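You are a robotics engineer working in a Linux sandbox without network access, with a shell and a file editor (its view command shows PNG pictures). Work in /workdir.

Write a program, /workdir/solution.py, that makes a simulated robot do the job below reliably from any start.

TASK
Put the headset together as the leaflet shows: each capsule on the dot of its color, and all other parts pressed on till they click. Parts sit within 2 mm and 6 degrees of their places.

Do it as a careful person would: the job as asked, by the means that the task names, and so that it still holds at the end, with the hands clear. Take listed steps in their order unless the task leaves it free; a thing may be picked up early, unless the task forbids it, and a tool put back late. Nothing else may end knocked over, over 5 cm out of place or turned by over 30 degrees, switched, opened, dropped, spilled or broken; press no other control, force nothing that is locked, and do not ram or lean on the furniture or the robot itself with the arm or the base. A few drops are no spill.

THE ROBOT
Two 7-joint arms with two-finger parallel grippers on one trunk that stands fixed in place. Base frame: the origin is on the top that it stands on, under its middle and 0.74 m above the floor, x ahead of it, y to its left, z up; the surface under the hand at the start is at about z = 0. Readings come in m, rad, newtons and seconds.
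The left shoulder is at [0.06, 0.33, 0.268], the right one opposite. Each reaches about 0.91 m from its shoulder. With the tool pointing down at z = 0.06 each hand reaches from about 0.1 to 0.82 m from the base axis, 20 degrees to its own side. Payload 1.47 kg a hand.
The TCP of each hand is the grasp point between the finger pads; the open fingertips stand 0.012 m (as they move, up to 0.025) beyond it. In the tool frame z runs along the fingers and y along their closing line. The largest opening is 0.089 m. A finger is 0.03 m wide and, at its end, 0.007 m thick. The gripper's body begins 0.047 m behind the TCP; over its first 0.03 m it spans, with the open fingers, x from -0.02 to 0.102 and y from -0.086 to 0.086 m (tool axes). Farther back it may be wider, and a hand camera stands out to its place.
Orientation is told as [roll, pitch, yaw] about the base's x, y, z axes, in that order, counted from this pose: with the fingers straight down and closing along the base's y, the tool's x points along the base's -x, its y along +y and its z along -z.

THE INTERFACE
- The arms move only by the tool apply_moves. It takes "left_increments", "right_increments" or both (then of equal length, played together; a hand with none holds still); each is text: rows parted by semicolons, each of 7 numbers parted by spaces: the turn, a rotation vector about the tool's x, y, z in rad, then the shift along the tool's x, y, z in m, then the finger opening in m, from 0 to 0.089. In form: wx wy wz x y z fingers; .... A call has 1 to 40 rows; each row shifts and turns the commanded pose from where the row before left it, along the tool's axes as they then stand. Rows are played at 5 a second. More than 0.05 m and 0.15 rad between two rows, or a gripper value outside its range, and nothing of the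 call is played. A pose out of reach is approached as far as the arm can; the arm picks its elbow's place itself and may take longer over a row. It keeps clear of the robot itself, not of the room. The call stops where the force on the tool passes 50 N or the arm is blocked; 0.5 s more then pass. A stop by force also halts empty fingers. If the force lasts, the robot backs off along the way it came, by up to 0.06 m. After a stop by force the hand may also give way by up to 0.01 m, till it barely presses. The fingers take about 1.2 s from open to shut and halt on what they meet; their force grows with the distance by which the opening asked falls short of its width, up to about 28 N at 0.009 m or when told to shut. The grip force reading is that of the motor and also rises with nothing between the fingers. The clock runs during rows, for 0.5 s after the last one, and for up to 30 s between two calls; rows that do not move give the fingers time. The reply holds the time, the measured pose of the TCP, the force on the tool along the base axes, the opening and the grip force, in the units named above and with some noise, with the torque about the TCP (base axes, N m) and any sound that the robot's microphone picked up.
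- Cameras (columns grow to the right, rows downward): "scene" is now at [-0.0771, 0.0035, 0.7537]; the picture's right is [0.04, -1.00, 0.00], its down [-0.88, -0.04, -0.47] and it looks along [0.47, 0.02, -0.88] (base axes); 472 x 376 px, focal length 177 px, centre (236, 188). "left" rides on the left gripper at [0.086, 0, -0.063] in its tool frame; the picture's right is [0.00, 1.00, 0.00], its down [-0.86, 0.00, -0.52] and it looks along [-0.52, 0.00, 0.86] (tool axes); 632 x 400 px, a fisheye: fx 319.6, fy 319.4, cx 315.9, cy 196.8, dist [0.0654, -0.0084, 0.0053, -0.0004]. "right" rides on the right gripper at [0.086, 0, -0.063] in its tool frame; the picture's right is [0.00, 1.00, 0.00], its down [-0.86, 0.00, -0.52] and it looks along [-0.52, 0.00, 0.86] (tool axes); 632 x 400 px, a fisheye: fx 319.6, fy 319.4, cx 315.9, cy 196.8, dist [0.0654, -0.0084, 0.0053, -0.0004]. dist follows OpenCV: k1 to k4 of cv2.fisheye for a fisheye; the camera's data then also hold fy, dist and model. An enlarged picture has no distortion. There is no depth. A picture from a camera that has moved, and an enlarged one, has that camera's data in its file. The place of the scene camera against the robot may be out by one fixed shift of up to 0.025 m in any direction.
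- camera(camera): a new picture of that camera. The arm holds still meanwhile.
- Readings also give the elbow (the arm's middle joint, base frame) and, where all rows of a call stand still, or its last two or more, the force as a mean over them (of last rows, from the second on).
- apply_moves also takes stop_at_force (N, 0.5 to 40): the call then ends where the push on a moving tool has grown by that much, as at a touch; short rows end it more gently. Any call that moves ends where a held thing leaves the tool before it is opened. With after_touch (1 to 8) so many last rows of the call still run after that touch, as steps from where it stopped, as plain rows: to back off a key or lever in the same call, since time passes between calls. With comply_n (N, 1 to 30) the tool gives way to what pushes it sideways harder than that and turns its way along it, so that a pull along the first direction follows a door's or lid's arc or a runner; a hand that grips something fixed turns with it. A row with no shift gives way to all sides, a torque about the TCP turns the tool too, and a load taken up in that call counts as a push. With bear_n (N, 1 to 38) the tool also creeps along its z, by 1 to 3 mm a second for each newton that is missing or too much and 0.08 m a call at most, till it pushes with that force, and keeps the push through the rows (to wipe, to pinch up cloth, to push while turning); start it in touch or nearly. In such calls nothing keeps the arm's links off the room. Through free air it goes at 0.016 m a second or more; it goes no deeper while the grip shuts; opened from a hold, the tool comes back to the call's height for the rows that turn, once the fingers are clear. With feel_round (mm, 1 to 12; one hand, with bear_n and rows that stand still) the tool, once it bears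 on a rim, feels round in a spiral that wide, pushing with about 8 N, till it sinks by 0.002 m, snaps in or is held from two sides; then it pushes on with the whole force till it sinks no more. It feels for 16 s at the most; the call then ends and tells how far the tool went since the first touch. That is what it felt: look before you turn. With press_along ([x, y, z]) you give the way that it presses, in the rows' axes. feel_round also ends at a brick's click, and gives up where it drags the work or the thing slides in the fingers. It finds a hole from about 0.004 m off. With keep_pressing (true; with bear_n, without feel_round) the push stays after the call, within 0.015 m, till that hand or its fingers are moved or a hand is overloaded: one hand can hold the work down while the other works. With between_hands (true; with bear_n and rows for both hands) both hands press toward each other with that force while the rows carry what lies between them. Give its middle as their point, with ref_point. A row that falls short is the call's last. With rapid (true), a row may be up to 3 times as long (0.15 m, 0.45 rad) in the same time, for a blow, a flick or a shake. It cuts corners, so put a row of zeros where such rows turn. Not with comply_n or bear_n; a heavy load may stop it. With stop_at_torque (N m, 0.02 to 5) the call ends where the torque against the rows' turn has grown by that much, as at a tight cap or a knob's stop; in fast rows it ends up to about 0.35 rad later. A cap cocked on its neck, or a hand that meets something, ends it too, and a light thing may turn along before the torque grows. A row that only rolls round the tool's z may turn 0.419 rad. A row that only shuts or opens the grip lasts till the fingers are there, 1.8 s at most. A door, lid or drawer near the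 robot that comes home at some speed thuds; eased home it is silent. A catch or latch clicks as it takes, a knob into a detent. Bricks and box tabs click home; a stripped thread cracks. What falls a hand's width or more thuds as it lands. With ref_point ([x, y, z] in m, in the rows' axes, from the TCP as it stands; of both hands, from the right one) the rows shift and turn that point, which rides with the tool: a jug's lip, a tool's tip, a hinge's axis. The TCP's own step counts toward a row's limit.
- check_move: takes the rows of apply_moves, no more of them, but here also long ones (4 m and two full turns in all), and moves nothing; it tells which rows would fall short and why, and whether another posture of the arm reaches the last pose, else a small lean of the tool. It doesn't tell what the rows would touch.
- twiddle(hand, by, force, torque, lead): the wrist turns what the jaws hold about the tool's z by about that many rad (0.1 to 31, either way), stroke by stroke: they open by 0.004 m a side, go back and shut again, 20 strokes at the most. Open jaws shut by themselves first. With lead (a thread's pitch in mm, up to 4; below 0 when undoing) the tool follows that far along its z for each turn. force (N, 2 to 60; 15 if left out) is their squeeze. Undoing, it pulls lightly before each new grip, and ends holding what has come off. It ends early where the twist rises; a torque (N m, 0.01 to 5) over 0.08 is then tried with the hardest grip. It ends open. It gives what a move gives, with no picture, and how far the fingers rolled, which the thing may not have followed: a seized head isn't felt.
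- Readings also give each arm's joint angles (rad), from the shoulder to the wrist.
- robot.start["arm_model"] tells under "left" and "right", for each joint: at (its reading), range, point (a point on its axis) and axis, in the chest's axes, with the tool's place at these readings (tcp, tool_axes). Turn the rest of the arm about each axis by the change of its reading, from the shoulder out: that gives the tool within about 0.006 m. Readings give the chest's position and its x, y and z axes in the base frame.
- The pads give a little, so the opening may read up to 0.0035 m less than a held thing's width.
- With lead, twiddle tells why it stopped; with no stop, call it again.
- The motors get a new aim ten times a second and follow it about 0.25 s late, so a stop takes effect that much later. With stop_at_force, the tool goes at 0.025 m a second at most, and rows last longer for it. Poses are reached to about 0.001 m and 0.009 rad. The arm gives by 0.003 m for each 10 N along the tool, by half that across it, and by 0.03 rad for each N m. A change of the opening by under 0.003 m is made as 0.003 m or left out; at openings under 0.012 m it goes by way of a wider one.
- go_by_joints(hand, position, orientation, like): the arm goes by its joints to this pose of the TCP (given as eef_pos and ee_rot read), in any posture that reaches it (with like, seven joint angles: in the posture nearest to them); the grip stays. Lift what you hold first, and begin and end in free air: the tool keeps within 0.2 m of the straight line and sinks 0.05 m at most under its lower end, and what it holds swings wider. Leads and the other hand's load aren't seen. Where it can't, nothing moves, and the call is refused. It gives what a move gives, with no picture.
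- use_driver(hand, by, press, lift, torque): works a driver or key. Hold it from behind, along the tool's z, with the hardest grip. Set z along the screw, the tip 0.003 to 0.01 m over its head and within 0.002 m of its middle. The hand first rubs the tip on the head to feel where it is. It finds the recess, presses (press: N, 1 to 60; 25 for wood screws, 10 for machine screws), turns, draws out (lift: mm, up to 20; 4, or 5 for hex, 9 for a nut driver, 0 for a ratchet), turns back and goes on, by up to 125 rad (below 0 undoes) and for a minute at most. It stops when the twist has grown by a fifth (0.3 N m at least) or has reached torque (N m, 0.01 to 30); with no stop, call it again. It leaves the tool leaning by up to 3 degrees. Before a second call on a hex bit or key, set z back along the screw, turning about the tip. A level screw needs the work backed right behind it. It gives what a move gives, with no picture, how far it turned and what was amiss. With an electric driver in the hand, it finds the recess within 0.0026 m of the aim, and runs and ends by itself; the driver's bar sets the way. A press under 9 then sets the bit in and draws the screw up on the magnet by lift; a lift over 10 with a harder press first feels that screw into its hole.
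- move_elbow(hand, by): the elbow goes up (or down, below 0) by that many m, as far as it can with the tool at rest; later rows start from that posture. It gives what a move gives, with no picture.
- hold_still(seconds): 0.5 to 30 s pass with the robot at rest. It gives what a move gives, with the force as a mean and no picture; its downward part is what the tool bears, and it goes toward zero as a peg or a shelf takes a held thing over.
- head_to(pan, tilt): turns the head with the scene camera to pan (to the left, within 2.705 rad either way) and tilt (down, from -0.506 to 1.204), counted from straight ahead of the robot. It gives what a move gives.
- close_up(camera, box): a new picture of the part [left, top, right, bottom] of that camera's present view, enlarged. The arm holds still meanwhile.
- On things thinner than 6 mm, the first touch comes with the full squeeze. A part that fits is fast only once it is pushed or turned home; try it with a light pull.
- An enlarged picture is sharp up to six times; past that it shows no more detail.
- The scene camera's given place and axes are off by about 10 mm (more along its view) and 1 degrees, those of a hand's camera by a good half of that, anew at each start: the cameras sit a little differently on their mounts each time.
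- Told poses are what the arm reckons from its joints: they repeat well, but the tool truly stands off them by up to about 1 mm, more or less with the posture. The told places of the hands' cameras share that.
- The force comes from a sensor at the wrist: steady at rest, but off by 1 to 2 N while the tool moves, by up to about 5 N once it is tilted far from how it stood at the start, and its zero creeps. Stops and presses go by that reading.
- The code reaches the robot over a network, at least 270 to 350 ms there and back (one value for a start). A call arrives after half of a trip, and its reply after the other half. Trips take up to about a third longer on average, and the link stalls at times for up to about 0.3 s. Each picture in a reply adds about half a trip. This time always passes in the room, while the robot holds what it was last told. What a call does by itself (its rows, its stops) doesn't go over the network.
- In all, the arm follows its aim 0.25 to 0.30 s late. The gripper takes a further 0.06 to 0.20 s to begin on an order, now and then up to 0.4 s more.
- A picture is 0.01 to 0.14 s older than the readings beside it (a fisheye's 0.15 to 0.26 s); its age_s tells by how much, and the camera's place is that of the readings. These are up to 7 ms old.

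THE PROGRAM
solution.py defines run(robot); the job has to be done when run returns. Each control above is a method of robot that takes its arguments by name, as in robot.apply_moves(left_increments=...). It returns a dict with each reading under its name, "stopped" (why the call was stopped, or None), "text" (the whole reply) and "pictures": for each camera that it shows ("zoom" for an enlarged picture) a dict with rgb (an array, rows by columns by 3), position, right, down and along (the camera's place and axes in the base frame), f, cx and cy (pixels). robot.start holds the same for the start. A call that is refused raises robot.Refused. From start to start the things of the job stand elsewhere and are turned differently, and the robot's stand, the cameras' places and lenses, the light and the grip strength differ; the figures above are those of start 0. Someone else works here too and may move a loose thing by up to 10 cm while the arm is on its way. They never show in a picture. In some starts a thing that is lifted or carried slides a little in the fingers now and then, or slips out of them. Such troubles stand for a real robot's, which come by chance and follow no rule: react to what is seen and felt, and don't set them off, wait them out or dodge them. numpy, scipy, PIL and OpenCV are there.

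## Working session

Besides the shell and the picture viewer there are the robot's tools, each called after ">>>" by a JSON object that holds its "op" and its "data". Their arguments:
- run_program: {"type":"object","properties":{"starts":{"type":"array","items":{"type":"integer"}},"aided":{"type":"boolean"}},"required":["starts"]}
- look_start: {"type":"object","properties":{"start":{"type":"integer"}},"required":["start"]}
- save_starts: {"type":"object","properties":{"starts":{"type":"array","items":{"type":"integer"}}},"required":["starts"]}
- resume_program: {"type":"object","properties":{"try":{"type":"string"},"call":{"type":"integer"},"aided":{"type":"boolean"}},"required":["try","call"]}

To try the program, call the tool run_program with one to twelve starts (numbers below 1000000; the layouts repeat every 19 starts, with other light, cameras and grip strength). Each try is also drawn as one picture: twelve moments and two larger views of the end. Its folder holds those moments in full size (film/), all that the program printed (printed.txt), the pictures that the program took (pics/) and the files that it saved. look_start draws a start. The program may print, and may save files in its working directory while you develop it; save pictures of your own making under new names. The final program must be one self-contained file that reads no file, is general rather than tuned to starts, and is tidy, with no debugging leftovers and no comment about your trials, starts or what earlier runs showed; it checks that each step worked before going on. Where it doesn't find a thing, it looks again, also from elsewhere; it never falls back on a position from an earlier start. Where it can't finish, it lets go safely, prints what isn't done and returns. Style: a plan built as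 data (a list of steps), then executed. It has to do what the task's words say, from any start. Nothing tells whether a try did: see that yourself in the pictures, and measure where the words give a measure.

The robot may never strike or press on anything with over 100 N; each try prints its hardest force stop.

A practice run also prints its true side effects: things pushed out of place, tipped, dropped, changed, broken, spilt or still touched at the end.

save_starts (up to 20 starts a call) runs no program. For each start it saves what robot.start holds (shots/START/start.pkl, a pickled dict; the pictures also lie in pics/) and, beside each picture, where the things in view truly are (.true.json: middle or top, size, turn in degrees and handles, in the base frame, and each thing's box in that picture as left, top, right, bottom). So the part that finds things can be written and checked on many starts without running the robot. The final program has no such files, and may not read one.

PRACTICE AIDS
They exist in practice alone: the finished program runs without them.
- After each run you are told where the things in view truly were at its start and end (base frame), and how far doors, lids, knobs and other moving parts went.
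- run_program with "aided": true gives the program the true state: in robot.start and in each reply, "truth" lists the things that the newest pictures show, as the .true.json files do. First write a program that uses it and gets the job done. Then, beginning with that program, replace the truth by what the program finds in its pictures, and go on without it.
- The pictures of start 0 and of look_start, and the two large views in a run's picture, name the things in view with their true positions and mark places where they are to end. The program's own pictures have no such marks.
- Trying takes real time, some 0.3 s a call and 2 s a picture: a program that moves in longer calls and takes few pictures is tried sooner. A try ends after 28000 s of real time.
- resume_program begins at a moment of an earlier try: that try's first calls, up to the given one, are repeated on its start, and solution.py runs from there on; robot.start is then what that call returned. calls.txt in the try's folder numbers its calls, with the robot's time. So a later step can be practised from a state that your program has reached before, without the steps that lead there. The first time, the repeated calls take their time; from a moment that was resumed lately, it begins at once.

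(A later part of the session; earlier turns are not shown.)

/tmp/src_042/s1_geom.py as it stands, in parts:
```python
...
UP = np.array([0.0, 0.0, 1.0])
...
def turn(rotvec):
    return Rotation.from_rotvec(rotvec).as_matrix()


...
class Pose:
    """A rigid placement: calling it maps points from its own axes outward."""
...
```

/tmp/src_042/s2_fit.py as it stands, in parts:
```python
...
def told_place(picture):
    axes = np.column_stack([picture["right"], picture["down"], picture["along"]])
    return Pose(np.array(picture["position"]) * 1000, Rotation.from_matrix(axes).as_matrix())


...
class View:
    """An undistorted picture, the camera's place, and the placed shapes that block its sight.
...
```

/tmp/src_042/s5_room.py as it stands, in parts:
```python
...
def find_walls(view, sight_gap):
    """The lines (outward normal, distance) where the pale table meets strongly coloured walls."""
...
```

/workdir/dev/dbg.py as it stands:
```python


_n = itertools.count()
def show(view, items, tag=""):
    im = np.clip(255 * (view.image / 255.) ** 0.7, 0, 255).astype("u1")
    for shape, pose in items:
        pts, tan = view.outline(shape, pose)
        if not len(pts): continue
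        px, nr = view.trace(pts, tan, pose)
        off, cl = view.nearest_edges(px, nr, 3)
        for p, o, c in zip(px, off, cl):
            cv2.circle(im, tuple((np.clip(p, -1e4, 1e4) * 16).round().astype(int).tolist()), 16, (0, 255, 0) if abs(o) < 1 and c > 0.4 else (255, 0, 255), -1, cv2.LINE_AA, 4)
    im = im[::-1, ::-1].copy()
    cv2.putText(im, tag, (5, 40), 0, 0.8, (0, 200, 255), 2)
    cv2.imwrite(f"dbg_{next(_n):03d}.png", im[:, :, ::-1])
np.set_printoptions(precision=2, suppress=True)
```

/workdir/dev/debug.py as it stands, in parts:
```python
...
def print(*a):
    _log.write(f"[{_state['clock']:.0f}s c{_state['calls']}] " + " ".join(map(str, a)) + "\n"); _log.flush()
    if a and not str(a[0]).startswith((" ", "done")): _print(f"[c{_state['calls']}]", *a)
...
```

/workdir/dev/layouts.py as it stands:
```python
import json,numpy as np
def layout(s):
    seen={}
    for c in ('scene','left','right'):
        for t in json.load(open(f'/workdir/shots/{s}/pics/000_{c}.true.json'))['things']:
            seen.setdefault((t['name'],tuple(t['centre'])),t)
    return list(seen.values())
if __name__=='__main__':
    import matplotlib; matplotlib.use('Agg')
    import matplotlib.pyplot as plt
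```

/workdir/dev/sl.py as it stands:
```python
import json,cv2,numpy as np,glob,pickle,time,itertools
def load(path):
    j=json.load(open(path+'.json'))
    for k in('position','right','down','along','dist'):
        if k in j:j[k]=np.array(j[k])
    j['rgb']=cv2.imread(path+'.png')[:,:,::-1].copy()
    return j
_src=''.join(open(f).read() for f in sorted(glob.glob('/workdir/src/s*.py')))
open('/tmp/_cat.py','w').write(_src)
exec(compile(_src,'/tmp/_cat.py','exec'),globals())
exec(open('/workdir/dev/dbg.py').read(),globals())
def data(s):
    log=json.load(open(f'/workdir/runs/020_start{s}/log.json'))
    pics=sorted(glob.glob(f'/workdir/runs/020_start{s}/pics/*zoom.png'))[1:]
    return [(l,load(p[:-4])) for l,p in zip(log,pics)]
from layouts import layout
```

```bash
cd /workdir; grep -E "NOT THERE" runs/042_*/log.txt | cut -c1-330 | sed 's/runs.042_//; s/.log.txt//'
```

```text
start77:[172s c81]    NOT THERE right [212.2 -61.6 332.7] y-2.08 t0.02 for [210.  -70.2 330. ] y-2.09 F[-0.3  0.5  0.3] j[-1.2  0.7  2.6  2.3 -0.4  1.5  0.4] ['stopped in row 6 (right hand): the arm was blocked (forearm on something outside); the commanded pose is now the measured one']
start77:[224s c113]    NOT THERE right [232.2 -81.4 333.8] y-2.18 t0.02 for [ 319.8 -180.   332.7] y-2.62 F[-0.3  0.3  0.4] j[-1.4  0.8  2.6  2.3 -0.4  1.5  0.4] ['stopped in row 3 (right hand): the arm was blocked; the commanded pose is now the measured one']
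start77:[662s c329]    NOT THERE right [362.4 -90.2 328.3] y-2.24 t0.15 for [255.    7.7 330.2] y-1.29 t0.54 F[-0.2  0.7  0.2] j[-1.4  0.7  2.4  2.2 -0.5  1.3  0.2] ['stopped in row 5 (right hand): the arm was blocked (forearm on something outside); the commanded pose is now the measured one']
start77:[664s c331]    NOT THERE right [296.5 -30.2 328.6] y-2.15 t0.38 for [255.    7.7 328.3] y-2.09 t0.54 F[-0.3  0.2  0.4] j[-1.5  0.8  2.6  2.4 -0.5  1.1  0.3] ['stopped in row 4 (right hand): the arm was blocked; the commanded pose is now the measured one']
```

```bash
cd /workdir; python3 dev/ov.py 042_start76 4 0.6 39r 49r 58r 60r; cp /tmp/a.png /tmp/b.png; grep -l "something outside" runs/0[34]*/log.txt; grep -B8 "172s c81\]    NOT" runs/042_start77/log.txt | cut -c1-160; ls runs/042_start77/film
```

```text
runs/040_start69/log.txt
runs/042_start77/log.txt
[155s c70]    sink 4 N -> False at 0.2 [281.1 188.4  40.1] clicks 0 F[-0.3  0.2  1. ]
[159s c72]  press blue capsule onto the blue dot
[163s c76]   approach right cost 0.1 [281.5 187.9  51.4] y-1.90 twist 0.1 reach 563
[164s c78]    picture 11 right [272.4 159.3  96.3] y-1.90 open 20.4
[164s c78]     fit blue capsule r4/32 q0.82/270 [281.2 188.4   5.1] y-0.07 moved 0.6
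[164s c78] done: blue capsule onto the blue dot
[164s c78]  pick red capsule [543.  321.9  -0. ] y-0.00
[172s c81]     ! 6 (right hand): the arm was blocked (forearm on something outside) | heard None
[172s c81]    NOT THERE right [212.2 -61.6 332.7] y-2.08 t0.02 for [210.  -70.2 330. ] y-2.09 F[-0.3  0.5  0.3] j[-1.2  0.7  2.6  2.3 -0.4  1.5  0.4] ['stopped 
00_0s.png
01_51s.png
02_85s.png
03_129s.png
04_184s.png
05_229s.png
06_318s.png
07_409s.png
08_600s.png
09_824s.png
10_915s.png
11_1047s.png
```

View /tmp/b.png

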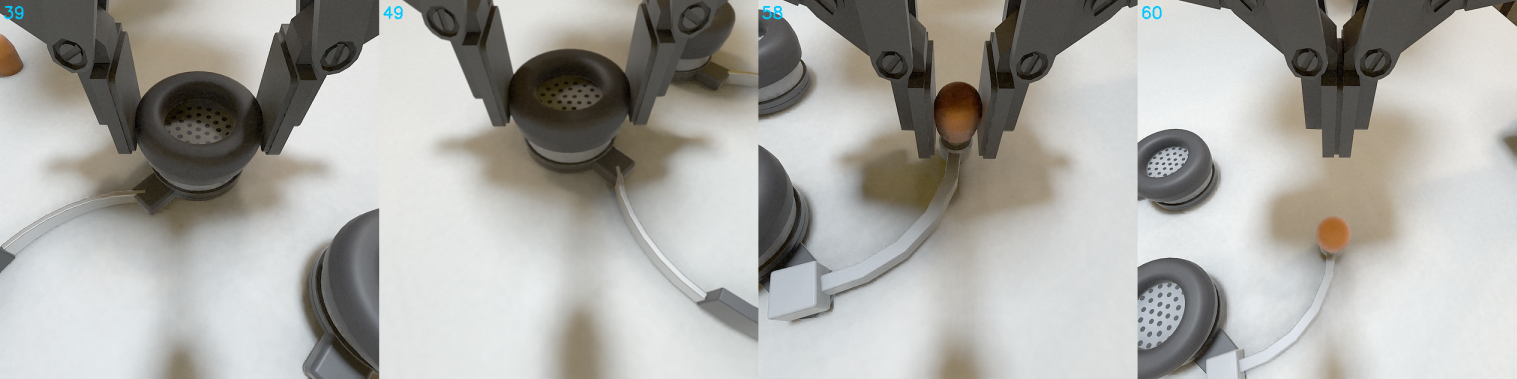

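View /workdir/runs/042_start77/film.png

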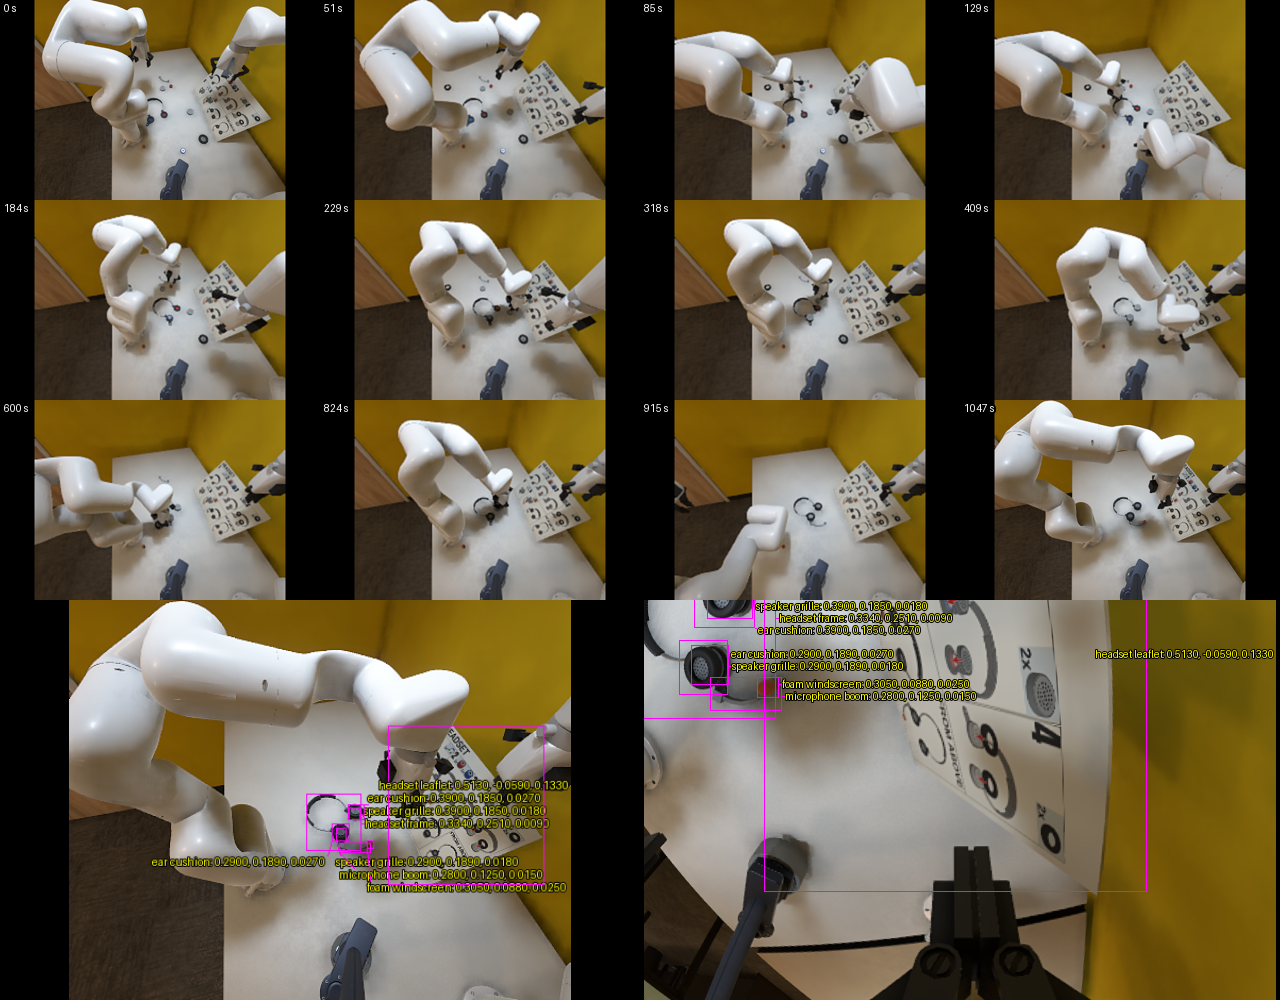

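```bash
cd /workdir/dev; cat sl.py; grep -h "NOT THERE" ../runs/040_start69/log.txt | cut -c1-260; cat > /tmp/t2.py <<'EOF'
from sl import *
st=pickle.load(open('/workdir/shots/1/start.pkl','rb'))
m=st['arm_model']['right']
for k in m: print(k, np.round(m[k],3).tolist())
print([k for k in st if k!='pictures'])
EOF
PYTHONPATH=.:$PYTHONPATH python3 /tmp/t2.py
```

```text
import json,cv2,numpy as np,glob,pickle,time,itertools
def load(path):
    j=json.load(open(path+'.json'))
    for k in('position','right','down','along','dist'):
        if k in j:j[k]=np.array(j[k])
    j['rgb']=cv2.imread(path+'.png')[:,:,::-1].copy()
    return j
_src=''.join(open(f).read() for f in sorted(glob.glob('/workdir/src/s*.py')))
open('/tmp/_cat.py','w').write(_src)
exec(compile(_src,'/tmp/_cat.py','exec'),globals())
exec(open('/workdir/dev/dbg.py').read(),globals())
def data(s):
    log=json.load(open(f'/workdir/runs/020_start{s}/log.json'))
    pics=sorted(glob.glob(f'/workdir/runs/020_start{s}/pics/*zoom.png'))[1:]
    return [(l,load(p[:-4])) for l,p in zip(log,pics)]
from layouts import layout
[506s c210]    NOT THERE right [ 315.3 -170.1  330.7] y-2.61 t0.01 for [ 319.8 -180.   330. ] y-2.62 F[-0.1 -0.1  0.1] j[-1.3  1.   2.4  2.2 -0.6  1.7  0.7] ['stopped in row 6 (right hand): the arm was blocked (forearm on something outside); the commanded pose
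at [0.787, 0.098, 0.086, 1.723, -0.007, 1.322, -2.272]
range [[-3.054, 3.054], [-2.025, 2.059], [-3.054, 3.054], [-0.052, 3.159], [-3.054, 3.054], [-1.658, 3.107], [-3.054, 3.054]]
point [[0.06, -0.33, 0.0], [0.06, -0.33, 0.0], [0.08, -0.31, 0.292], [0.114, -0.27, 0.286], [0.339, -0.001, 0.277], [0.339, -0.001, 0.277], [0.388, 0.058, 0.18]]
axis [[0.0, 0.0, 1.0], [-0.708, 0.706, 0.0], [0.069, 0.069, 0.995], [-0.766, 0.643, 0.008], [0.621, 0.744, -0.247], [-0.767, 0.642, 0.001], [-0.002, 0.0, -1.0]]Traceback (most recent call last):
  File "/tmp/t2.py", line 4, in <module>
    for k in m: print(k, np.round(m[k],3).tolist())
                         ~~~~~~~~^^^^^^^^
    return _wrapfunc(a, 'round', decimals=decimals, out=out)
    return _wrapit(obj, method, *args, **kwds)
    result = getattr(arr, method)(*args, **kwds)
numpy._core._exceptions._UFuncOutputCastingError: Cannot cast ufunc 'multiply' output from dtype('float64') to dtype('bool') with casting rule 'same_kind'
```

```bash
cd /workdir/dev; cat > kin.py <<'EOF'
from sl import *
ST=pickle.load(open('/workdir/shots/1/start.pkl','rb'))
def fk(side,j):
    m=ST['arm_model'][side]; T=Pose(); out=[]
    for a,p,ax,q in zip(m['at'],np.array(m['point'])*1000,m['axis'],j):
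        out.append(T(p)+UP*268); R=turn(np.array(ax)*(q-a)); T=T*Pose(p-R@p,R)
    return out, T(np.array(m['tcp'])*1000)+UP*268
EOF
cat > /tmp/t2.py <<'EOF'
from kin import *
import types
np.set_printoptions(precision=0,suppress=True)
m=ST['arm_model']['right']; print(list(m)); print({k:v for k,v in m.items() if k not in('at','range','point','axis')})
for run,js in (('042_start77',[[-1.2,.7,2.6,2.3,-.4,1.5,.4],[-1.4,.8,2.6,2.3,-.4,1.5,.4],[-1.4,.7,2.4,2.2,-.5,1.3,.2],[-1.5,.8,2.6,2.4,-.5,1.1,.3]]),('040_start69',[[-1.3,1.,2.4,2.2,-.6,1.7,.7]])):
    sc=load(f'/workdir/runs/{run}/pics/000_scene'); hv=View(sc,told_place(sc))
    walls=find_walls(hv,lambda p:np.full(p.shape[:-1],1000.))
    print(run,[(round(np.degrees(np.arctan2(n[1],n[0]))),d,round(d-n@[60,-330,0])) for n,d in walls])
    for j in js:
        pts,tcp=fk('right',j); print(' elbow',pts[3],'j3',pts[2],'wrist',pts[5],'tcp',tcp,'gap',[round(d-n@pts[3]) for n,d in walls])
print(fk('right',[1.454, -0.353, -0.916, 2.182, -0.3, 1.197, -2.459]))
EOF
PYTHONPATH=.:$PYTHONPATH python3 /tmp/t2.py
```

```text
['at', 'range', 'point', 'axis', 'slides', 'tcp', 'tool_axes']
{'slides': [False, False, False, False, False, False, False], 'tcp': [0.3877, 0.0575, 0.0301], 'tool_axes': [[-1.0, -0.0049, 0.0016], [-0.0049, 1.0, 0.0001], [-0.0016, 0.0001, -1.0]]}
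042_start77 [(44, np.float64(750.0), 936), (-46, np.float64(560.0), 281)]
 elbow [ 141. -464.  521.] j3 [ 128. -506.  492.] wrist [ 176. -117.  560.] tcp [192. -48. 312.] gap [971, 128]
 elbow [ 117. -502.  504.] j3 [  96. -537.  472.] wrist [ 221. -174.  574.] tcp [247. -85. 333.] gap [1014, 118]
 elbow [ 122. -481.  517.] j3 [  92. -516.  492.] wrist [ 291. -176.  564.] tcp [350. -66. 338.] gap [996, 129]
 elbow [ 100. -506.  504.] j3 [  75. -540.  472.] wrist [ 226. -181.  542.] tcp [292. -33. 341.] gap [1030, 127]
040_start69 [(45, np.float64(1120.0), 1311), (-45, np.float64(590.0), 314)]
 elbow [ 154. -538.  459.] j3 [ 126. -568.  426.] wrist [ 299. -243.  584.] tcp [ 323. -157.  342.] gap [1391, 100]
([array([  60., -330.,  268.]), array([  60., -330.,  268.]), array([  48., -431.,  543.]), array([  93., -406.,  554.]), array([ 376., -206.,  498.]), array([ 376., -206.,  498.]), array([ 435., -158.,  400.])], array([ 435., -158.,  251.]))
```

```bash
cd /workdir; wc -l src/*; cat build.sh; cat src/s4_hand*
```

```text
  255 src/s1_geom.py
  254 src/s2_fit.py
  259 src/s3_parts.py
  283 src/s4_hand.py
   95 src/s5_room.py
  193 src/s6_bench.py
  144 src/s7_survey.py
  354 src/s8_work.py
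   46 src/s9_plan.py
 1883 total
#!/bin/bash
cd /workdir
if [ "$1" = final ]; then cat src/s*.py > solution.py; else cat src/s*.py dev/debug.py $@ > solution.py; fi
python3 -m pyflakes solution.py 2>/dev/null; python3 -c "import ast;ast.parse(open('solution.py').read())"; wc -l solution.py
# ----------------------------------------------------------------------------
# A hand. Its pose is level when the fingers point down: z up, x away from its camera.
# ----------------------------------------------------------------------------

TOOL_AXES = np.diag([-1.0, 1.0, -1.0])
WIDEST = 89.0
WIDE_BOX, FINGER_BOX = [126, 0, 506, 380], [156, 80, 476, 400]
WRIST = UP * 270
SIDEWAYS = Pose(R=turn([np.pi / 2, 0, 0]))
# A finger's layers (pad, plate, rib, link): half width, height over the tip, corner radius, depths.
FINGER = [(14.57, 1.14, 2.59, 0, 1.93), (15.85, 0, 3.47, 1.93, 6.96), (7.85, 9.2, 3.36, 6.96, 13.9),
          (12, 41, 1, 7, 17), (12, 50, 1, 17, 23), (12, 55, 1, 23, 29), (12, 59, 1, 29, 70)]


class Setback(Exception):
    """Something did not go as planned."""


def fingertips(opening):
    """How far below the grasp point the fingertips are at this opening."""
    return float(np.interp(opening, [0, 16, 28, 47, 57, 70, 89],
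                           [24.4, 25.4, 25.1, 23.3, 21.7, 18.8, 12.3]))


def fingers_shape(opening, margin=0.0):
    """Both fingers, to be placed by SIDEWAYS; only the outline of their ends counts as edges."""
    shape, tip = Shape(), -fingertips(opening)
    for side, (half, bottom, radius, near, far) in itertools.product((-1, 1), FINGER):
        shape.prism(rounded(half + margin, tip + bottom - margin, tip + 75, radius),
                    *sorted(side * (opening / 2 + np.array([near - margin, far + margin]))), 1.0)
    shape.edges = shape.edges[shape.edges[:, 1] < tip + 28]
    shape.edges[:, 12] = 0
    return shape


def hand_points(opening):
    """Points that fill out the fingers, their links, the gripper's body and the wrist."""
    tip, half = -fingertips(opening), opening / 2
    blocks = [((-16, -8, 0, 8, 16), (half, half + 7), (tip + 1, tip + 10, tip + 36)),
              ((-8, 0, 8), (half + 14,), (tip + 9, tip + 36)),
              ((-16, 16), (half + 35,), (tip + 45,)),
              ((-102, -60, -20, 20), (0, 43, 86), (47, 77)),
              ((-110, -30, 55), (0, 65), (120, 200, 280))]
    points = np.array([p for block in blocks for p in itertools.product(*block)], float)
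    return np.vstack([points, points * [1, -1, 1]])


class Hand:
    def __init__(self, robot, side):
        self.robot, self.side, self.reply = robot, side, robot.start
        self.asked = self.opening
        self.lens = robot.start["pictures"][side]
        self.first_pose = self.pose
        self.camera = self.pose.inverse() * told_place(self.lens)
        model = robot.start["arm_model"][side]
        self.base = np.array([*model["point"][0][:2], 0]) * 1000
        self.wrist_sense = np.sign(model["axis"][6][2])
        self.clicks, self.shunned = 0, []
        self.load = self.grip = None

    def reading(self, name):
        return np.array(self.reply[f"{self.side}_{name}"], float)

    @property
    def pose(self):
        return Pose(self.reading("eef_pos") * 1000,
                    Rotation.from_euler("xyz", self.reading("ee_rot")).as_matrix())

    @property
    def opening(self):
        return float(self.reading("width")) * 1000

    def bearing(self, point):
        return math.atan2(point[1] - self.base[1], point[0] - self.base[0])

    def twist(self, pose):
        """How far the wrist is wound; at 0, its middle, the camera faces the arm's base."""
        return wrap(pose.yaw - self.bearing(pose.p) - np.pi)

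    def reach(self, pose):
        """How far out from the arm's base the wrist stands."""
        return math.hypot(*(pose(WRIST) - self.base)[:2])

    def slack(self, pose):
        """How far the wrist could still come in before the arm is folded up."""
        reach = self.reach(pose)
        return min(reach - 170, math.hypot(reach - 76, pose(WRIST)[2] - 291) - 134)

    def strain(self, pose):
        """How awkward a pose is for the arm: 0 at its easiest, infinite beyond its range."""
        reach, twist = self.reach(pose), self.twist(pose)
        if not 174 < reach < 780 or abs(twist) > 2.85:
            return np.inf
        folded = (max(0, 250 - reach) / 45) ** 2 + 8 * (reach < 212)
        return folded + (max(0, reach - 520) / 120) ** 2 + (twist / 2.2) ** 2 + self.misgivings(pose)

    def misgivings(self, pose):
        """Grows with each setback at a pose like this one."""
        return sum(math.exp(-np.sum(((failed(WRIST) - pose(WRIST)) / [60, 60, 200]) ** 2))
                   * (1.5 + 2 * math.exp(-np.sum((failed.R - pose.R) ** 2))) for failed in self.shunned)

    def setback(self, pose, why):
        self.shunned.append(pose)
        return Setback(why)

    def elbow(self, pose):
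        """About where the elbow stands, from the lengths of the upper arm and the forearm."""
        wrist = pose(WRIST)
        out, up = self.reach(pose) - 76, wrist[2] - 268
        span = math.hypot(out, up)
        slope = math.atan2(up, out) + math.acos(np.clip((span ** 2 + 298 ** 2 - 351 ** 2)
                                                        / (2 * 298 * span), -1, 1))
        return self.base + 298 * math.cos(slope) * radial(self.bearing(wrist))

    def detour(self, pose):
        """How far the hand has to go, its turn included."""
        here = self.pose
        return np.linalg.norm(pose.p - here.p) + 150 * abs(self.twist(pose) - self.twist(here))

    def polar(self, bearing, radius, height, twist=0.0, lean=0.0):
        return Pose.leaning(self.base + radius * radial(bearing) + UP * height,
                            bearing + np.pi + twist, lean)

    def arcs(self, start, goal):
        """Lists of poses by which to go: straight, or round the arm's base, far out or close in."""
        ends = np.array([(self.bearing(pose.p), self.twist(pose)) for pose in (start, goal)])
        bends = np.linspace(*ends, 3 + int(np.ptp(ends[:, 0]) / 0.5))[1:-1]
        return [[], *([self.polar(bearing, radius, 0, twist * share) for bearing, twist in bends]
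                      for radius in (330, 250, 195) for share in (1, 0))]

    def route(self, goals, stride=40, swivel=0.135):
        """Row poses through the goals, turning the way that keeps the wrist within its range."""
        at, poses = self.pose, []
        joint = self.reading("joint angles")[6] * self.wrist_sense
        wound = joint + wrap(self.twist(at) - joint)
        for goal in goals:
            swing = wrap(self.bearing(goal.p) - self.bearing(at.p))
            spin = wrap(goal.yaw - at.yaw)
            if abs(wound + spin - swing) > max(np.pi, abs(wound) + 0.2):
                spin = self.twist(goal) - wound + swing
            wound += spin - swing
            lean, new_lean = (Rotation.from_matrix(turn(-UP * pose.yaw) @ pose.R).as_rotvec()
                              for pose in (at, goal))
            count = math.ceil(max(1, np.linalg.norm(goal.p - at.p) / stride,
                                  math.hypot(spin, np.linalg.norm(new_lean - lean)) / swivel))
            for share in np.arange(1, count + 1) / count:
                poses.append(Pose(at.p + share * (goal.p - at.p), turn(UP * (at.yaw + share * spin))
                                  @ turn(lean + share * (new_lean - lean))))
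            at = goal
        return poses

    def rows(self, poses, at, opening):
        rows = []
        for pose in poses:
            step = at.inverse() * pose
            numbers = [*TOOL_AXES @ Rotation.from_matrix(step.R).as_rotvec(),
                       *TOOL_AXES @ step.p / 1000, opening / 1000]
            rows.append(" ".join(f"{n:.6f}" for n in numbers))
            at = pose
        return {f"{self.side}_increments": "; ".join(rows)}

    def can_follow(self, goals):
        poses = self.route(goals, 150, 0.5)
        try:
            reply = self.robot.check_move(**self.rows(poses, self.pose, self.asked))
        except self.robot.Refused:
            return False
        return "every row is in reach" in reply["text"]

    def play(self, poses, **options):
        """Plays the rows, and tells why they were stopped, if they were."""
        at = self.pose
        for i in range(0, len(poses), 40):
            self.reply = self.robot.apply_moves(**self.rows(poses[i:i + 40], at, self.asked), **options)
            if any(word in str(self.reply.get("heard")) for word in ("snap", "click")):
                self.clicks += 1
                if self.load:
                    self.load.clicked = True
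            if self.load and "left the tool" in str(self.reply["stopped"]):
                self.check_load()
            if self.reply["stopped"]:
                return self.reply["stopped"]
            at = poses[i:i + 40][-1]
        return None

    @property
    def load_pose(self):
        return self.pose * self.grip.place.inverse()

    def check_load(self):
        """A soft thing that merely gives in the fingers is also told as having left them."""
        thing, least = self.load, max(0.3, 0.65 * self.grip.quality)
        if not thing.soft or thing.squeezed(self.grip, self.opening).measure(
                self.look(), self.load_pose, 2).quality < least:
            self.load = None
            thing.lose(self.load_pose)
            raise Setback(f"the {thing.kind.name} has left the fingers")

    def gets_to(self, goal, stride, rest=2):
        """Moves straight through free air, and backs off from a touch; tells whether it arrived."""
        for _ in range(4):
            start = self.pose
            stopped = self.play(self.route([goal], stride) + [goal] * rest)
            if np.linalg.norm(self.reading("ft_force")) > 12:
                self.play(self.route([start], 10)[:4])
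                return False
            miss = goal.inverse() * self.pose
            if not stopped and np.linalg.norm(miss.p) < 4 and miss.angle < 0.05:
                return True
            if "left the tool" not in str(stopped) and (stopped or np.allclose(self.pose.p, start.p, atol=2)):
                break
        return False

    def move(self, *goals, stride=40):
        for goal in goals:
            last = goal is goals[-1]
            if (last or self.detour(goal) > 4) and not self.gets_to(goal, stride, rest=2 * last):
                raise self.setback(goals[-1], f"the {self.side} hand did not get through")

    def rise(self, by):
        """Goes straight up or, where the arm is folded too far for that, up and outward."""
        height, outward = self.pose.p[2] + by, radial(self.bearing(self.pose.p))
        if not any(self.gets_to(self.pose.shifted((height - self.pose.p[2]) * (UP + slant * outward)), 12)
                   for slant in (0, 0.5, 1, -0.5)):
            raise Setback(f"the {self.side} hand cannot rise")

    def set_fingers(self, opening):
        self.asked = min(opening, WIDEST)
        for _ in range(3):
            if not self.play([self.pose]):
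                return

    def sink(self, height, force, stride=1.5):
        """Goes slowly straight down to a height; tells whether a touch of this force came first."""
        for _ in range(3):
            goal = self.pose.at_height(height)
            stopped = self.play(self.route([goal], stride), stop_at_force=force)
            if "left the tool" not in str(stopped):
                break
        if not stopped and self.pose.p[2] > height + 4:
            raise self.setback(goal, f"the {self.side} hand does not reach down there")
        return bool(stopped)

    def gets_down_to(self, height, force, stride=1.5):
        """Sinks on past a first touch, which may be no more than the sensor's unrest."""
        return any(not self.sink(height, force, stride) or self.pose.p[2] < height + 1.5 for _ in range(2))

    def descend(self, goal):
        """Goes over the goal, and feels its way down to it."""
        self.move(goal.at_height(self.pose.p[2]))
        if not self.gets_down_to(goal.p[2], 5, stride=4):
            raise self.setback(goal, f"the {self.side} hand has met something")

    def line_up(self, goal):
        """Comes down to the goal and evens out what is left, in the arm's whole millimetres."""
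        self.descend(goal.shifted(UP * 4))
        self.move(goal)
        for _ in range(2):
            miss = (goal.p - self.pose.p) * [1, 1, 0]
            if abs(miss).max() > 0.6:
                self.move(self.pose.shifted(np.round(miss) * (abs(miss) > 0.6)))

    def look(self, box=WIDE_BOX):
        zoom = self.robot.close_up(camera=self.side, box=box)["pictures"]["zoom"]
        fingers = fingers_shape(self.opening, 0.8), self.pose * SIDEWAYS
        return View(zoom, self.pose * self.camera, [fingers])

    def calibrate(self):
        """Finds the camera's true place on the hand from the outline of the fingers."""
        for opening in (40, 52, 25):
            self.set_fingers(opening)
            self.set_fingers(opening)
            view = self.look(FINGER_BOX)
            view.place, view.blockers = self.camera, []
            fit = Match((view, fingers_shape(self.opening)), axes=self.camera.R).locate(
                SIDEWAYS, [20, 20, 28, 0, 0, 0], [10, 10, 15, 0.012, 0.012, 0.012], step=1, tries=6)
            if fit.quality > 0.6:
                self.camera = SIDEWAYS * fit.pose.inverse() * self.camera
                return
            self.move(Pose.level(self.pose.p, self.pose.yaw - 0.2 * np.sign(self.twist(self.pose))))
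        raise Setback(f"the {self.side} camera does not show its fingers")
```

```bash
cd /workdir; cat src/s5_room* src/s6_bench*
```

```text
# ----------------------------------------------------------------------------
# What stands in the way: the walls, the leaflet on its stand, and the robot's own columns
# ----------------------------------------------------------------------------

LEAFLET_SLOPE = math.radians(60)


def leaflet_shape():
    """The sheet's border and the lines between its panels, from the middle of its foot."""
    sheet, shape = Pose(R=turn([LEAFLET_SLOPE, 0, 0])), Shape()
    lines = [[(x, 0, 0), (x, 306 if abs(x) > 200 else 277, 0)] for x in (-210, -101, 0, 101, 210)]
    lines += [[(-210, y, 0), (210, y, 0)] for y in (9, 143, 277, 306)]
    for line in lines:
        shape.line(*sheet(line), sheet.R[:, 2], sheet.R[:, 2], gap=8)
    return shape


def find_leaflet(head_view, hand_views):
    shape = leaflet_shape()
    rough = Match(*((view, shape) for view in (head_view, *hand_views)), lever=200)
    fine = Match(*((view, shape) for view in hand_views), lever=200)

    def support(pose):
        """How many of its edges the pictures bear out, each camera being allowed its own error."""
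        fits = [Match((view, shape), lever=200).locate(
            pose, [error] * 3 + [0, 0, 0.03], [10] * 3 + [0.02] * 3, step=5, tries=1)
            for view, error in zip((head_view, *hand_views), (35, 15, 15))]
        return sum((fit.quality - 0.2) * fit.count for fit in fits)

    guesses = rough.search(Pose.level([470, 0, 0], -np.pi / 2), [340, 560, 0, 0, 0, 1.4], 16, keep=12)
    return max((fine.locate(guess, [16, 16, 0, 0, 0, 0.08], [10, 10, 0, 0, 0, 0.05], step=5, tries=1).pose
                for guess in guesses), key=support)


def find_walls(view, sight_gap):
    """The lines (outward normal, distance) where the pale table meets strongly coloured walls."""
    low, high = view.image.min(2), view.image.max(2)
    painted = ((low < 0.3 * high) & (high > 30)).astype(np.uint8)
    spots = view.on_table(np.dstack(np.meshgrid(*map(np.arange, view.size))))
    bare = in_sight(view.place.p, spots, lambda points: sight_gap(points) - 25, 300)
    pale = ((low > 0.4 * high) & (high > 60) & bare).astype(np.uint8)
    distances, along = np.arange(200, 1200, 10.0), np.arange(-1200, 1200, 15.0)
    normals = radial(np.radians(np.arange(360)))
    support = []
    for normal in normals:
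        cells = distances[:, None, None] * normal + along[:, None] * np.cross(UP, normal)
        pixels = view.project(cells).astype(np.float32)
        before, beyond = (cv2.remap(mask, pixels, None, cv2.INTER_NEAREST) for mask in (pale, painted))
        support.append(sum((before[4 - k:-4 - k or None] & beyond[4 + k:len(beyond) - 4 + k]).sum(1)
                           for k in (1, 2, 4)) * 5)
    lengths, at = np.max(support, axis=1), distances[4 + np.argmax(support, axis=1)]
    first = np.argmax(lengths + np.roll(lengths, 90))
    return [(normals[i], at[i]) for i in (first, first - 90) if lengths[i] > 100]


class Room:
    def __init__(self, head_picture, hands, hand_views):
        head_view = View(head_picture, told_place(head_picture))
        self.leaflet = find_leaflet(head_view, hand_views)
        self.walls = find_walls(head_view, self.leaflet_gap)
        self.columns = [(0, 0, 52, 800), *((*hand.base[:2], radius, top) for hand in hands
                                           for radius, top in ((64, 12), (48, 200), (75, 330)))]
        self.feet = np.vstack([np.array(self.columns)[:, :2],
                               self.leaflet([(-210, 0, 0), (210, 0, 0)])[:, :2]])

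    def wall_gap(self, points):
        gaps = [distance - 45 - points @ normal for normal, distance in self.walls]
        return np.min([np.full(points.shape[:-1], 1000.0), *gaps], axis=0)

    def leaflet_gap(self, points):
        x, y, z = np.moveaxis(self.leaflet.inverse()(points), -1, 0)
        in_front = z * math.cos(LEAFLET_SLOPE) - y * math.sin(LEAFLET_SLOPE)
        return np.max([abs(x) - 210, in_front, y - 195, z - 267], axis=0) - 6

    def column_gap(self, points):
        return post_gap(points, self.columns)

    def sight_gap(self, points):
        return np.minimum(self.leaflet_gap(points), self.column_gap(points))

    def clearance(self, posts):
        """How far a thing's posts stand from all of it."""
        feet = posts[:, :3] * [1, 1, 0]
        return np.min(np.minimum(self.sight_gap(feet), self.wall_gap(feet) + 45) - posts[:, 2])

    def gaps(self, hand, pose, points):
        """The room that a hand's points and its arm leave to the leaflet, the walls and the robot."""
        wrist = pose(WRIST)[:2]
        mast = segment_gap(np.zeros(2), hand.base[:2], wrist) - 70
        shoulder = np.linalg.norm(wrist - hand.base[:2] * [1, -1]) - 210
        return (self.leaflet_gap(points).min(),
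                min(self.wall_gap(points).min(), self.wall_gap(hand.elbow(pose)) - 60),
                min(self.column_gap(points).min(), mast, shoulder))


# ----------------------------------------------------------------------------
# Finding a way for a hand
# ----------------------------------------------------------------------------

HOVER = 45.0
LEANS = (-0.52, -0.26, 0, 0.35, 0.7, 1.0)
# `place` is the hand's pose in the thing's axes; `quality` is that of the fit that measured it.
Grip = namedtuple("Grip", "hold place lean quality", defaults=(0, 0))


class Way(namedtuple("Way", "cost hand grip pose")):
    """A hand and its grip on a thing that is at `pose` (spun, if it is round)."""

    @property
    def goal(self):
        return self.pose * self.grip.place


def grips(holds, leans=(0,)):
    """The grips in these holds. A leaning finger grips with the lower corner of its end."""
    return [Grip(hold, Pose.leaning(hold.at + UP * 4.4 * math.sin(-lean), yaw, lean)
                 * Pose([8 * (lean < 0), 0, fingertips(hold.width)]), lean)
            for hold in holds for yaw in hold.yaws for lean in leans]


def rescue_grips(thing, pose):
    """The grips on a thing that lies askew, with what each costs; the fingers close level."""
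    for hold, spin in itertools.product(thing.kind.holds[1:], thing.spins):
        waist = pose([*hold.at[:2], thing.own_posts[0, 3] / 2])
        for across in (pose * spin).R @ radial(np.add(hold.yaws, np.pi / 2))[..., None]:
            if abs(across[2, 0]) > (0.35 if thing.kind.lever else 0.14):
                continue
            for lean, aside, depth in itertools.product(LEANS, (-11, -5, 0, 5, 11), (8, 3.5, -2)):
                goal = (Pose.leaning(waist, math.atan2(-across[0, 0], across[1, 0]), lean)
                        * Pose([aside, 0, fingertips(hold.width) - depth]))
                place = pose.inverse() * goal
                left = righting_lean(place) - np.clip(righting_lean(place), LEANS[0], LEANS[-1])
                yield Grip(hold, place), ([abs(aside), 8 - depth, abs(lean), abs(across[2, 0]), abs(left)]
                                          @ np.array([0.1, 0.3, 1.5, 6, 8]))


def righting_lean(place):
    """How the hand has to lean for a thing in this grip to stand upright."""
    return math.atan2(-place.R[2, 0], place.R[2, 2])


def righted(thing, grip):
    """The grip as it counts for standing a thing on the table, as nearly upright as the hand can."""
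    yaw = math.atan2(-grip.place.R[0, 1], grip.place.R[1, 1])
    hand = Pose.leaning((0, 0, 0), yaw, np.clip(righting_lean(grip.place), LEANS[0], LEANS[-1]))
    held = hand * grip.place.inverse()
    lowest = min(thing.lowest(held), hand(hand_points(grip.hold.width))[:, 2].min() - 1)
    return grip._replace(place=hand.shifted(-held.at_height(lowest).p))


def cheapest(ways):
    return min([way.cost for way in ways], default=np.inf)


def shortfall(gap, wanted):
    return np.maximum(0, 1 - gap / wanted) ** 2


class Bench:
    """The hands, the room, and the things on the table."""

    def __init__(self, robot):
        self.hands = [Hand(robot, side) for side in ("left", "right")]
        self.things, self.frame, self.room = [], None, None
        self.chance = np.random.default_rng(0)

    def loose(self):
        """The things that lie on the table by themselves, as far as is known."""
        taken = [*self.frame.parts.values(), *(hand.load for hand in self.hands)]
        return [thing for thing in self.things if thing not in taken]

    def posts(self, *but):
        return np.vstack([NO_POSTS, *(thing.posts() for thing in self.loose()
                                      if thing.found and thing not in but)])

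    def cost(self, hand, pose, opening, posts):
        """How awkward and how tight it is for the hand to stand at a pose; infinite if it can't."""
        cost = hand.strain(pose)
        if cost == np.inf:
            return cost
        points = pose(hand_points(opening))
        posts = posts[(posts[:, 3] > points[:, 2].min() - 1.5)
                      & (np.linalg.norm(posts[:, :2] - pose.p[:2], axis=1) < 170)]
        things = post_gap(points[points[:, 2] < 60], posts).min(initial=100)
        leaflet, walls, robot = self.room.gaps(hand, pose, points)
        if things < 2 or min(leaflet, walls, points[:, 2].min()) < 0 or robot < -30:
            return np.inf
        return cost + shortfall(np.array([things, leaflet, robot]), [12, 25, 40]) @ [3, 2, 2]

    def ways(self, hand, grip, thing, pose, posts, slack=14):
        """The ways for a hand to have a thing at a pose in this grip."""
        poses = [pose * spin for spin in thing.spins]
        ways = [Way(self.cost(hand, pose * grip.place, grip.hold.width + slack, posts)
                    + grip.hold.risk - 3 * grip.lean, hand, grip, pose) for pose in poses]
        return [way for way in ways if way.cost < np.inf]

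    def rescues(self, thing, pose):
        posts, choice = self.posts(thing), list(rescue_grips(thing, pose))
        ways = [Way(cost + self.cost(hand, pose * grip.place, grip.hold.width + 14, posts), hand, grip, pose)
                for hand in self.hands for grip, cost in choice]
        return [way for way in ways if way.cost < np.inf]

    def paths(self, hand, goal):
        """Lists of poses that lead the hand through free air to the goal, from the best on."""
        start, posts = hand.pose, self.posts()
        body = hand_points(max(hand.opening, hand.asked))
        if hand.load:
            body = np.vstack([body, hand.grip.place.inverse()(hand.load.rim())])

        def gaps(poses):
            points = np.array([pose(body) for pose in poses])
            return np.c_[post_gap(points[:, body[:, 2] < 60], posts).min(1),
                         [self.room.gaps(hand, *pair) for pair in zip(poses, points)],
                         [hand.slack(pose) for pose in poses]]

        least = np.minimum(gaps([start, goal]).min(0) - 2, [4, 4, 0, -35, 0])
        rated, floor = [], max(start.p[2], goal.p[2])
        firsts = [Pose.level(start.p, start.yaw), start][start.tilt < 0.3:]
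        for arc, first in itertools.product(hand.arcs(start, goal), firsts):
            options = []
            for height in (floor, *(height for height in (floor + 25, 200, 340) if height > floor)):
                goals = [*(pose.at_height(height) for pose in (first, *arc, goal)), goal]
                along = gaps(hand.route(goals, 25, 0.25))
                if (along >= least).all():
                    options.append((len(along) / 15 + shortfall(along, [14, 30, 20, 40, 50]).sum(), goals))
            rated += sorted(options, key=lambda option: option[0])[:1]
        return [goals for _, goals in sorted(rated, key=lambda option: option[0])]

    def make_room(self, hand, goals):
        """Has the other hand rest where it is well clear of this one's way."""
        other, = (each for each in self.hands if each is not hand)
        swept = np.array([np.linspace(hand.base, pose.p, 8)[2:, :2]
                          for pose in (hand.pose, *hand.route(goals, 80, 9))]).reshape(-1, 2)

        def gap(rest):
            return segment_gap(swept, (other.base + rest.p)[:2] / 2, rest.p[:2]).min()

        if gap(other.pose) > 290:
            return
        rests = [other.polar(bearing, radius, 330) for bearing in np.radians(np.arange(-120, 121, 15))
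                 for radius in (300, 400)]
        rests = [rest for rest in rests if self.cost(other, rest, WIDEST, self.posts()) < 0.5]
        rests.sort(key=lambda rest: 0.1 * np.linalg.norm(rest.p - other.pose.p) - min(gap(rest), 400))
        for rest in rests[:8]:
            if gap(rest) < gap(other.pose) + 20:
                return
            for path in self.paths(other, rest)[:3]:
                if other.can_follow(path):
                    other.move(*path)
                    return

    def travel(self, hand, goal, then=()):
        """Takes the hand to the goal, if it gets there and could go on from there; tells whether."""
        for path in self.paths(hand, goal)[:4]:
            self.make_room(hand, [*path, *then])
            if hand.can_follow([*path, *then]):
                hand.move(*path, stride=25 if hand.load else 40)
                return True
        return False

    def approach(self, ways, ahead=0):
        """Takes a hand to hover by the best of the ways that it can reach, and returns that way."""
        for _ in range(5 * bool(ways)):
            way = min(ways, key=lambda way: way.cost + way.hand.misgivings(way.goal)
                      + way.hand.detour(way.goal) / 600)
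            hover = way.goal.shifted(UP * HOVER + ahead * radial(way.goal.yaw))
            if self.travel(way.hand, hover, [way.goal]):
                return way
            way.hand.shunned.append(way.goal)
        raise Setback("no hand gets there")

    def free_places(self, thing, near):
        """Poses at which the thing would lie free on the table, from the nearest on."""
        on_table = np.vstack([self.room.feet, *(each.posts()[:, :2] for each in self.things if each.found)])
        table = cv2.convexHull(on_table.astype(np.float32))[:, 0]
        others = self.posts(thing)
        if thing is not self.frame:
            others = np.vstack([others, Thing(BOOM, self.frame.pose * Pose([*PEG, 0])).posts()])
        moves = np.array(list(itertools.product(
            *[np.arange(-10, 11) * 40] * 2, np.arange(-5, 7) * np.pi / 6 if thing.kind.lever else [0])))
        for x, y, yaw in moves[np.argsort(np.linalg.norm(moves * [1, 1, thing.kind.lever], axis=1))]:
            pose = Pose.level([near.p[0] + x, near.p[1] + y, 0], near.yaw + yaw)
            posts = thing.posts(pose)
            if (footprint_gap(posts, others) > 22 and in_polygon(table, *posts[:, :2].T).all()
                    and self.room.clearance(posts) > 25):
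                yield pose
```

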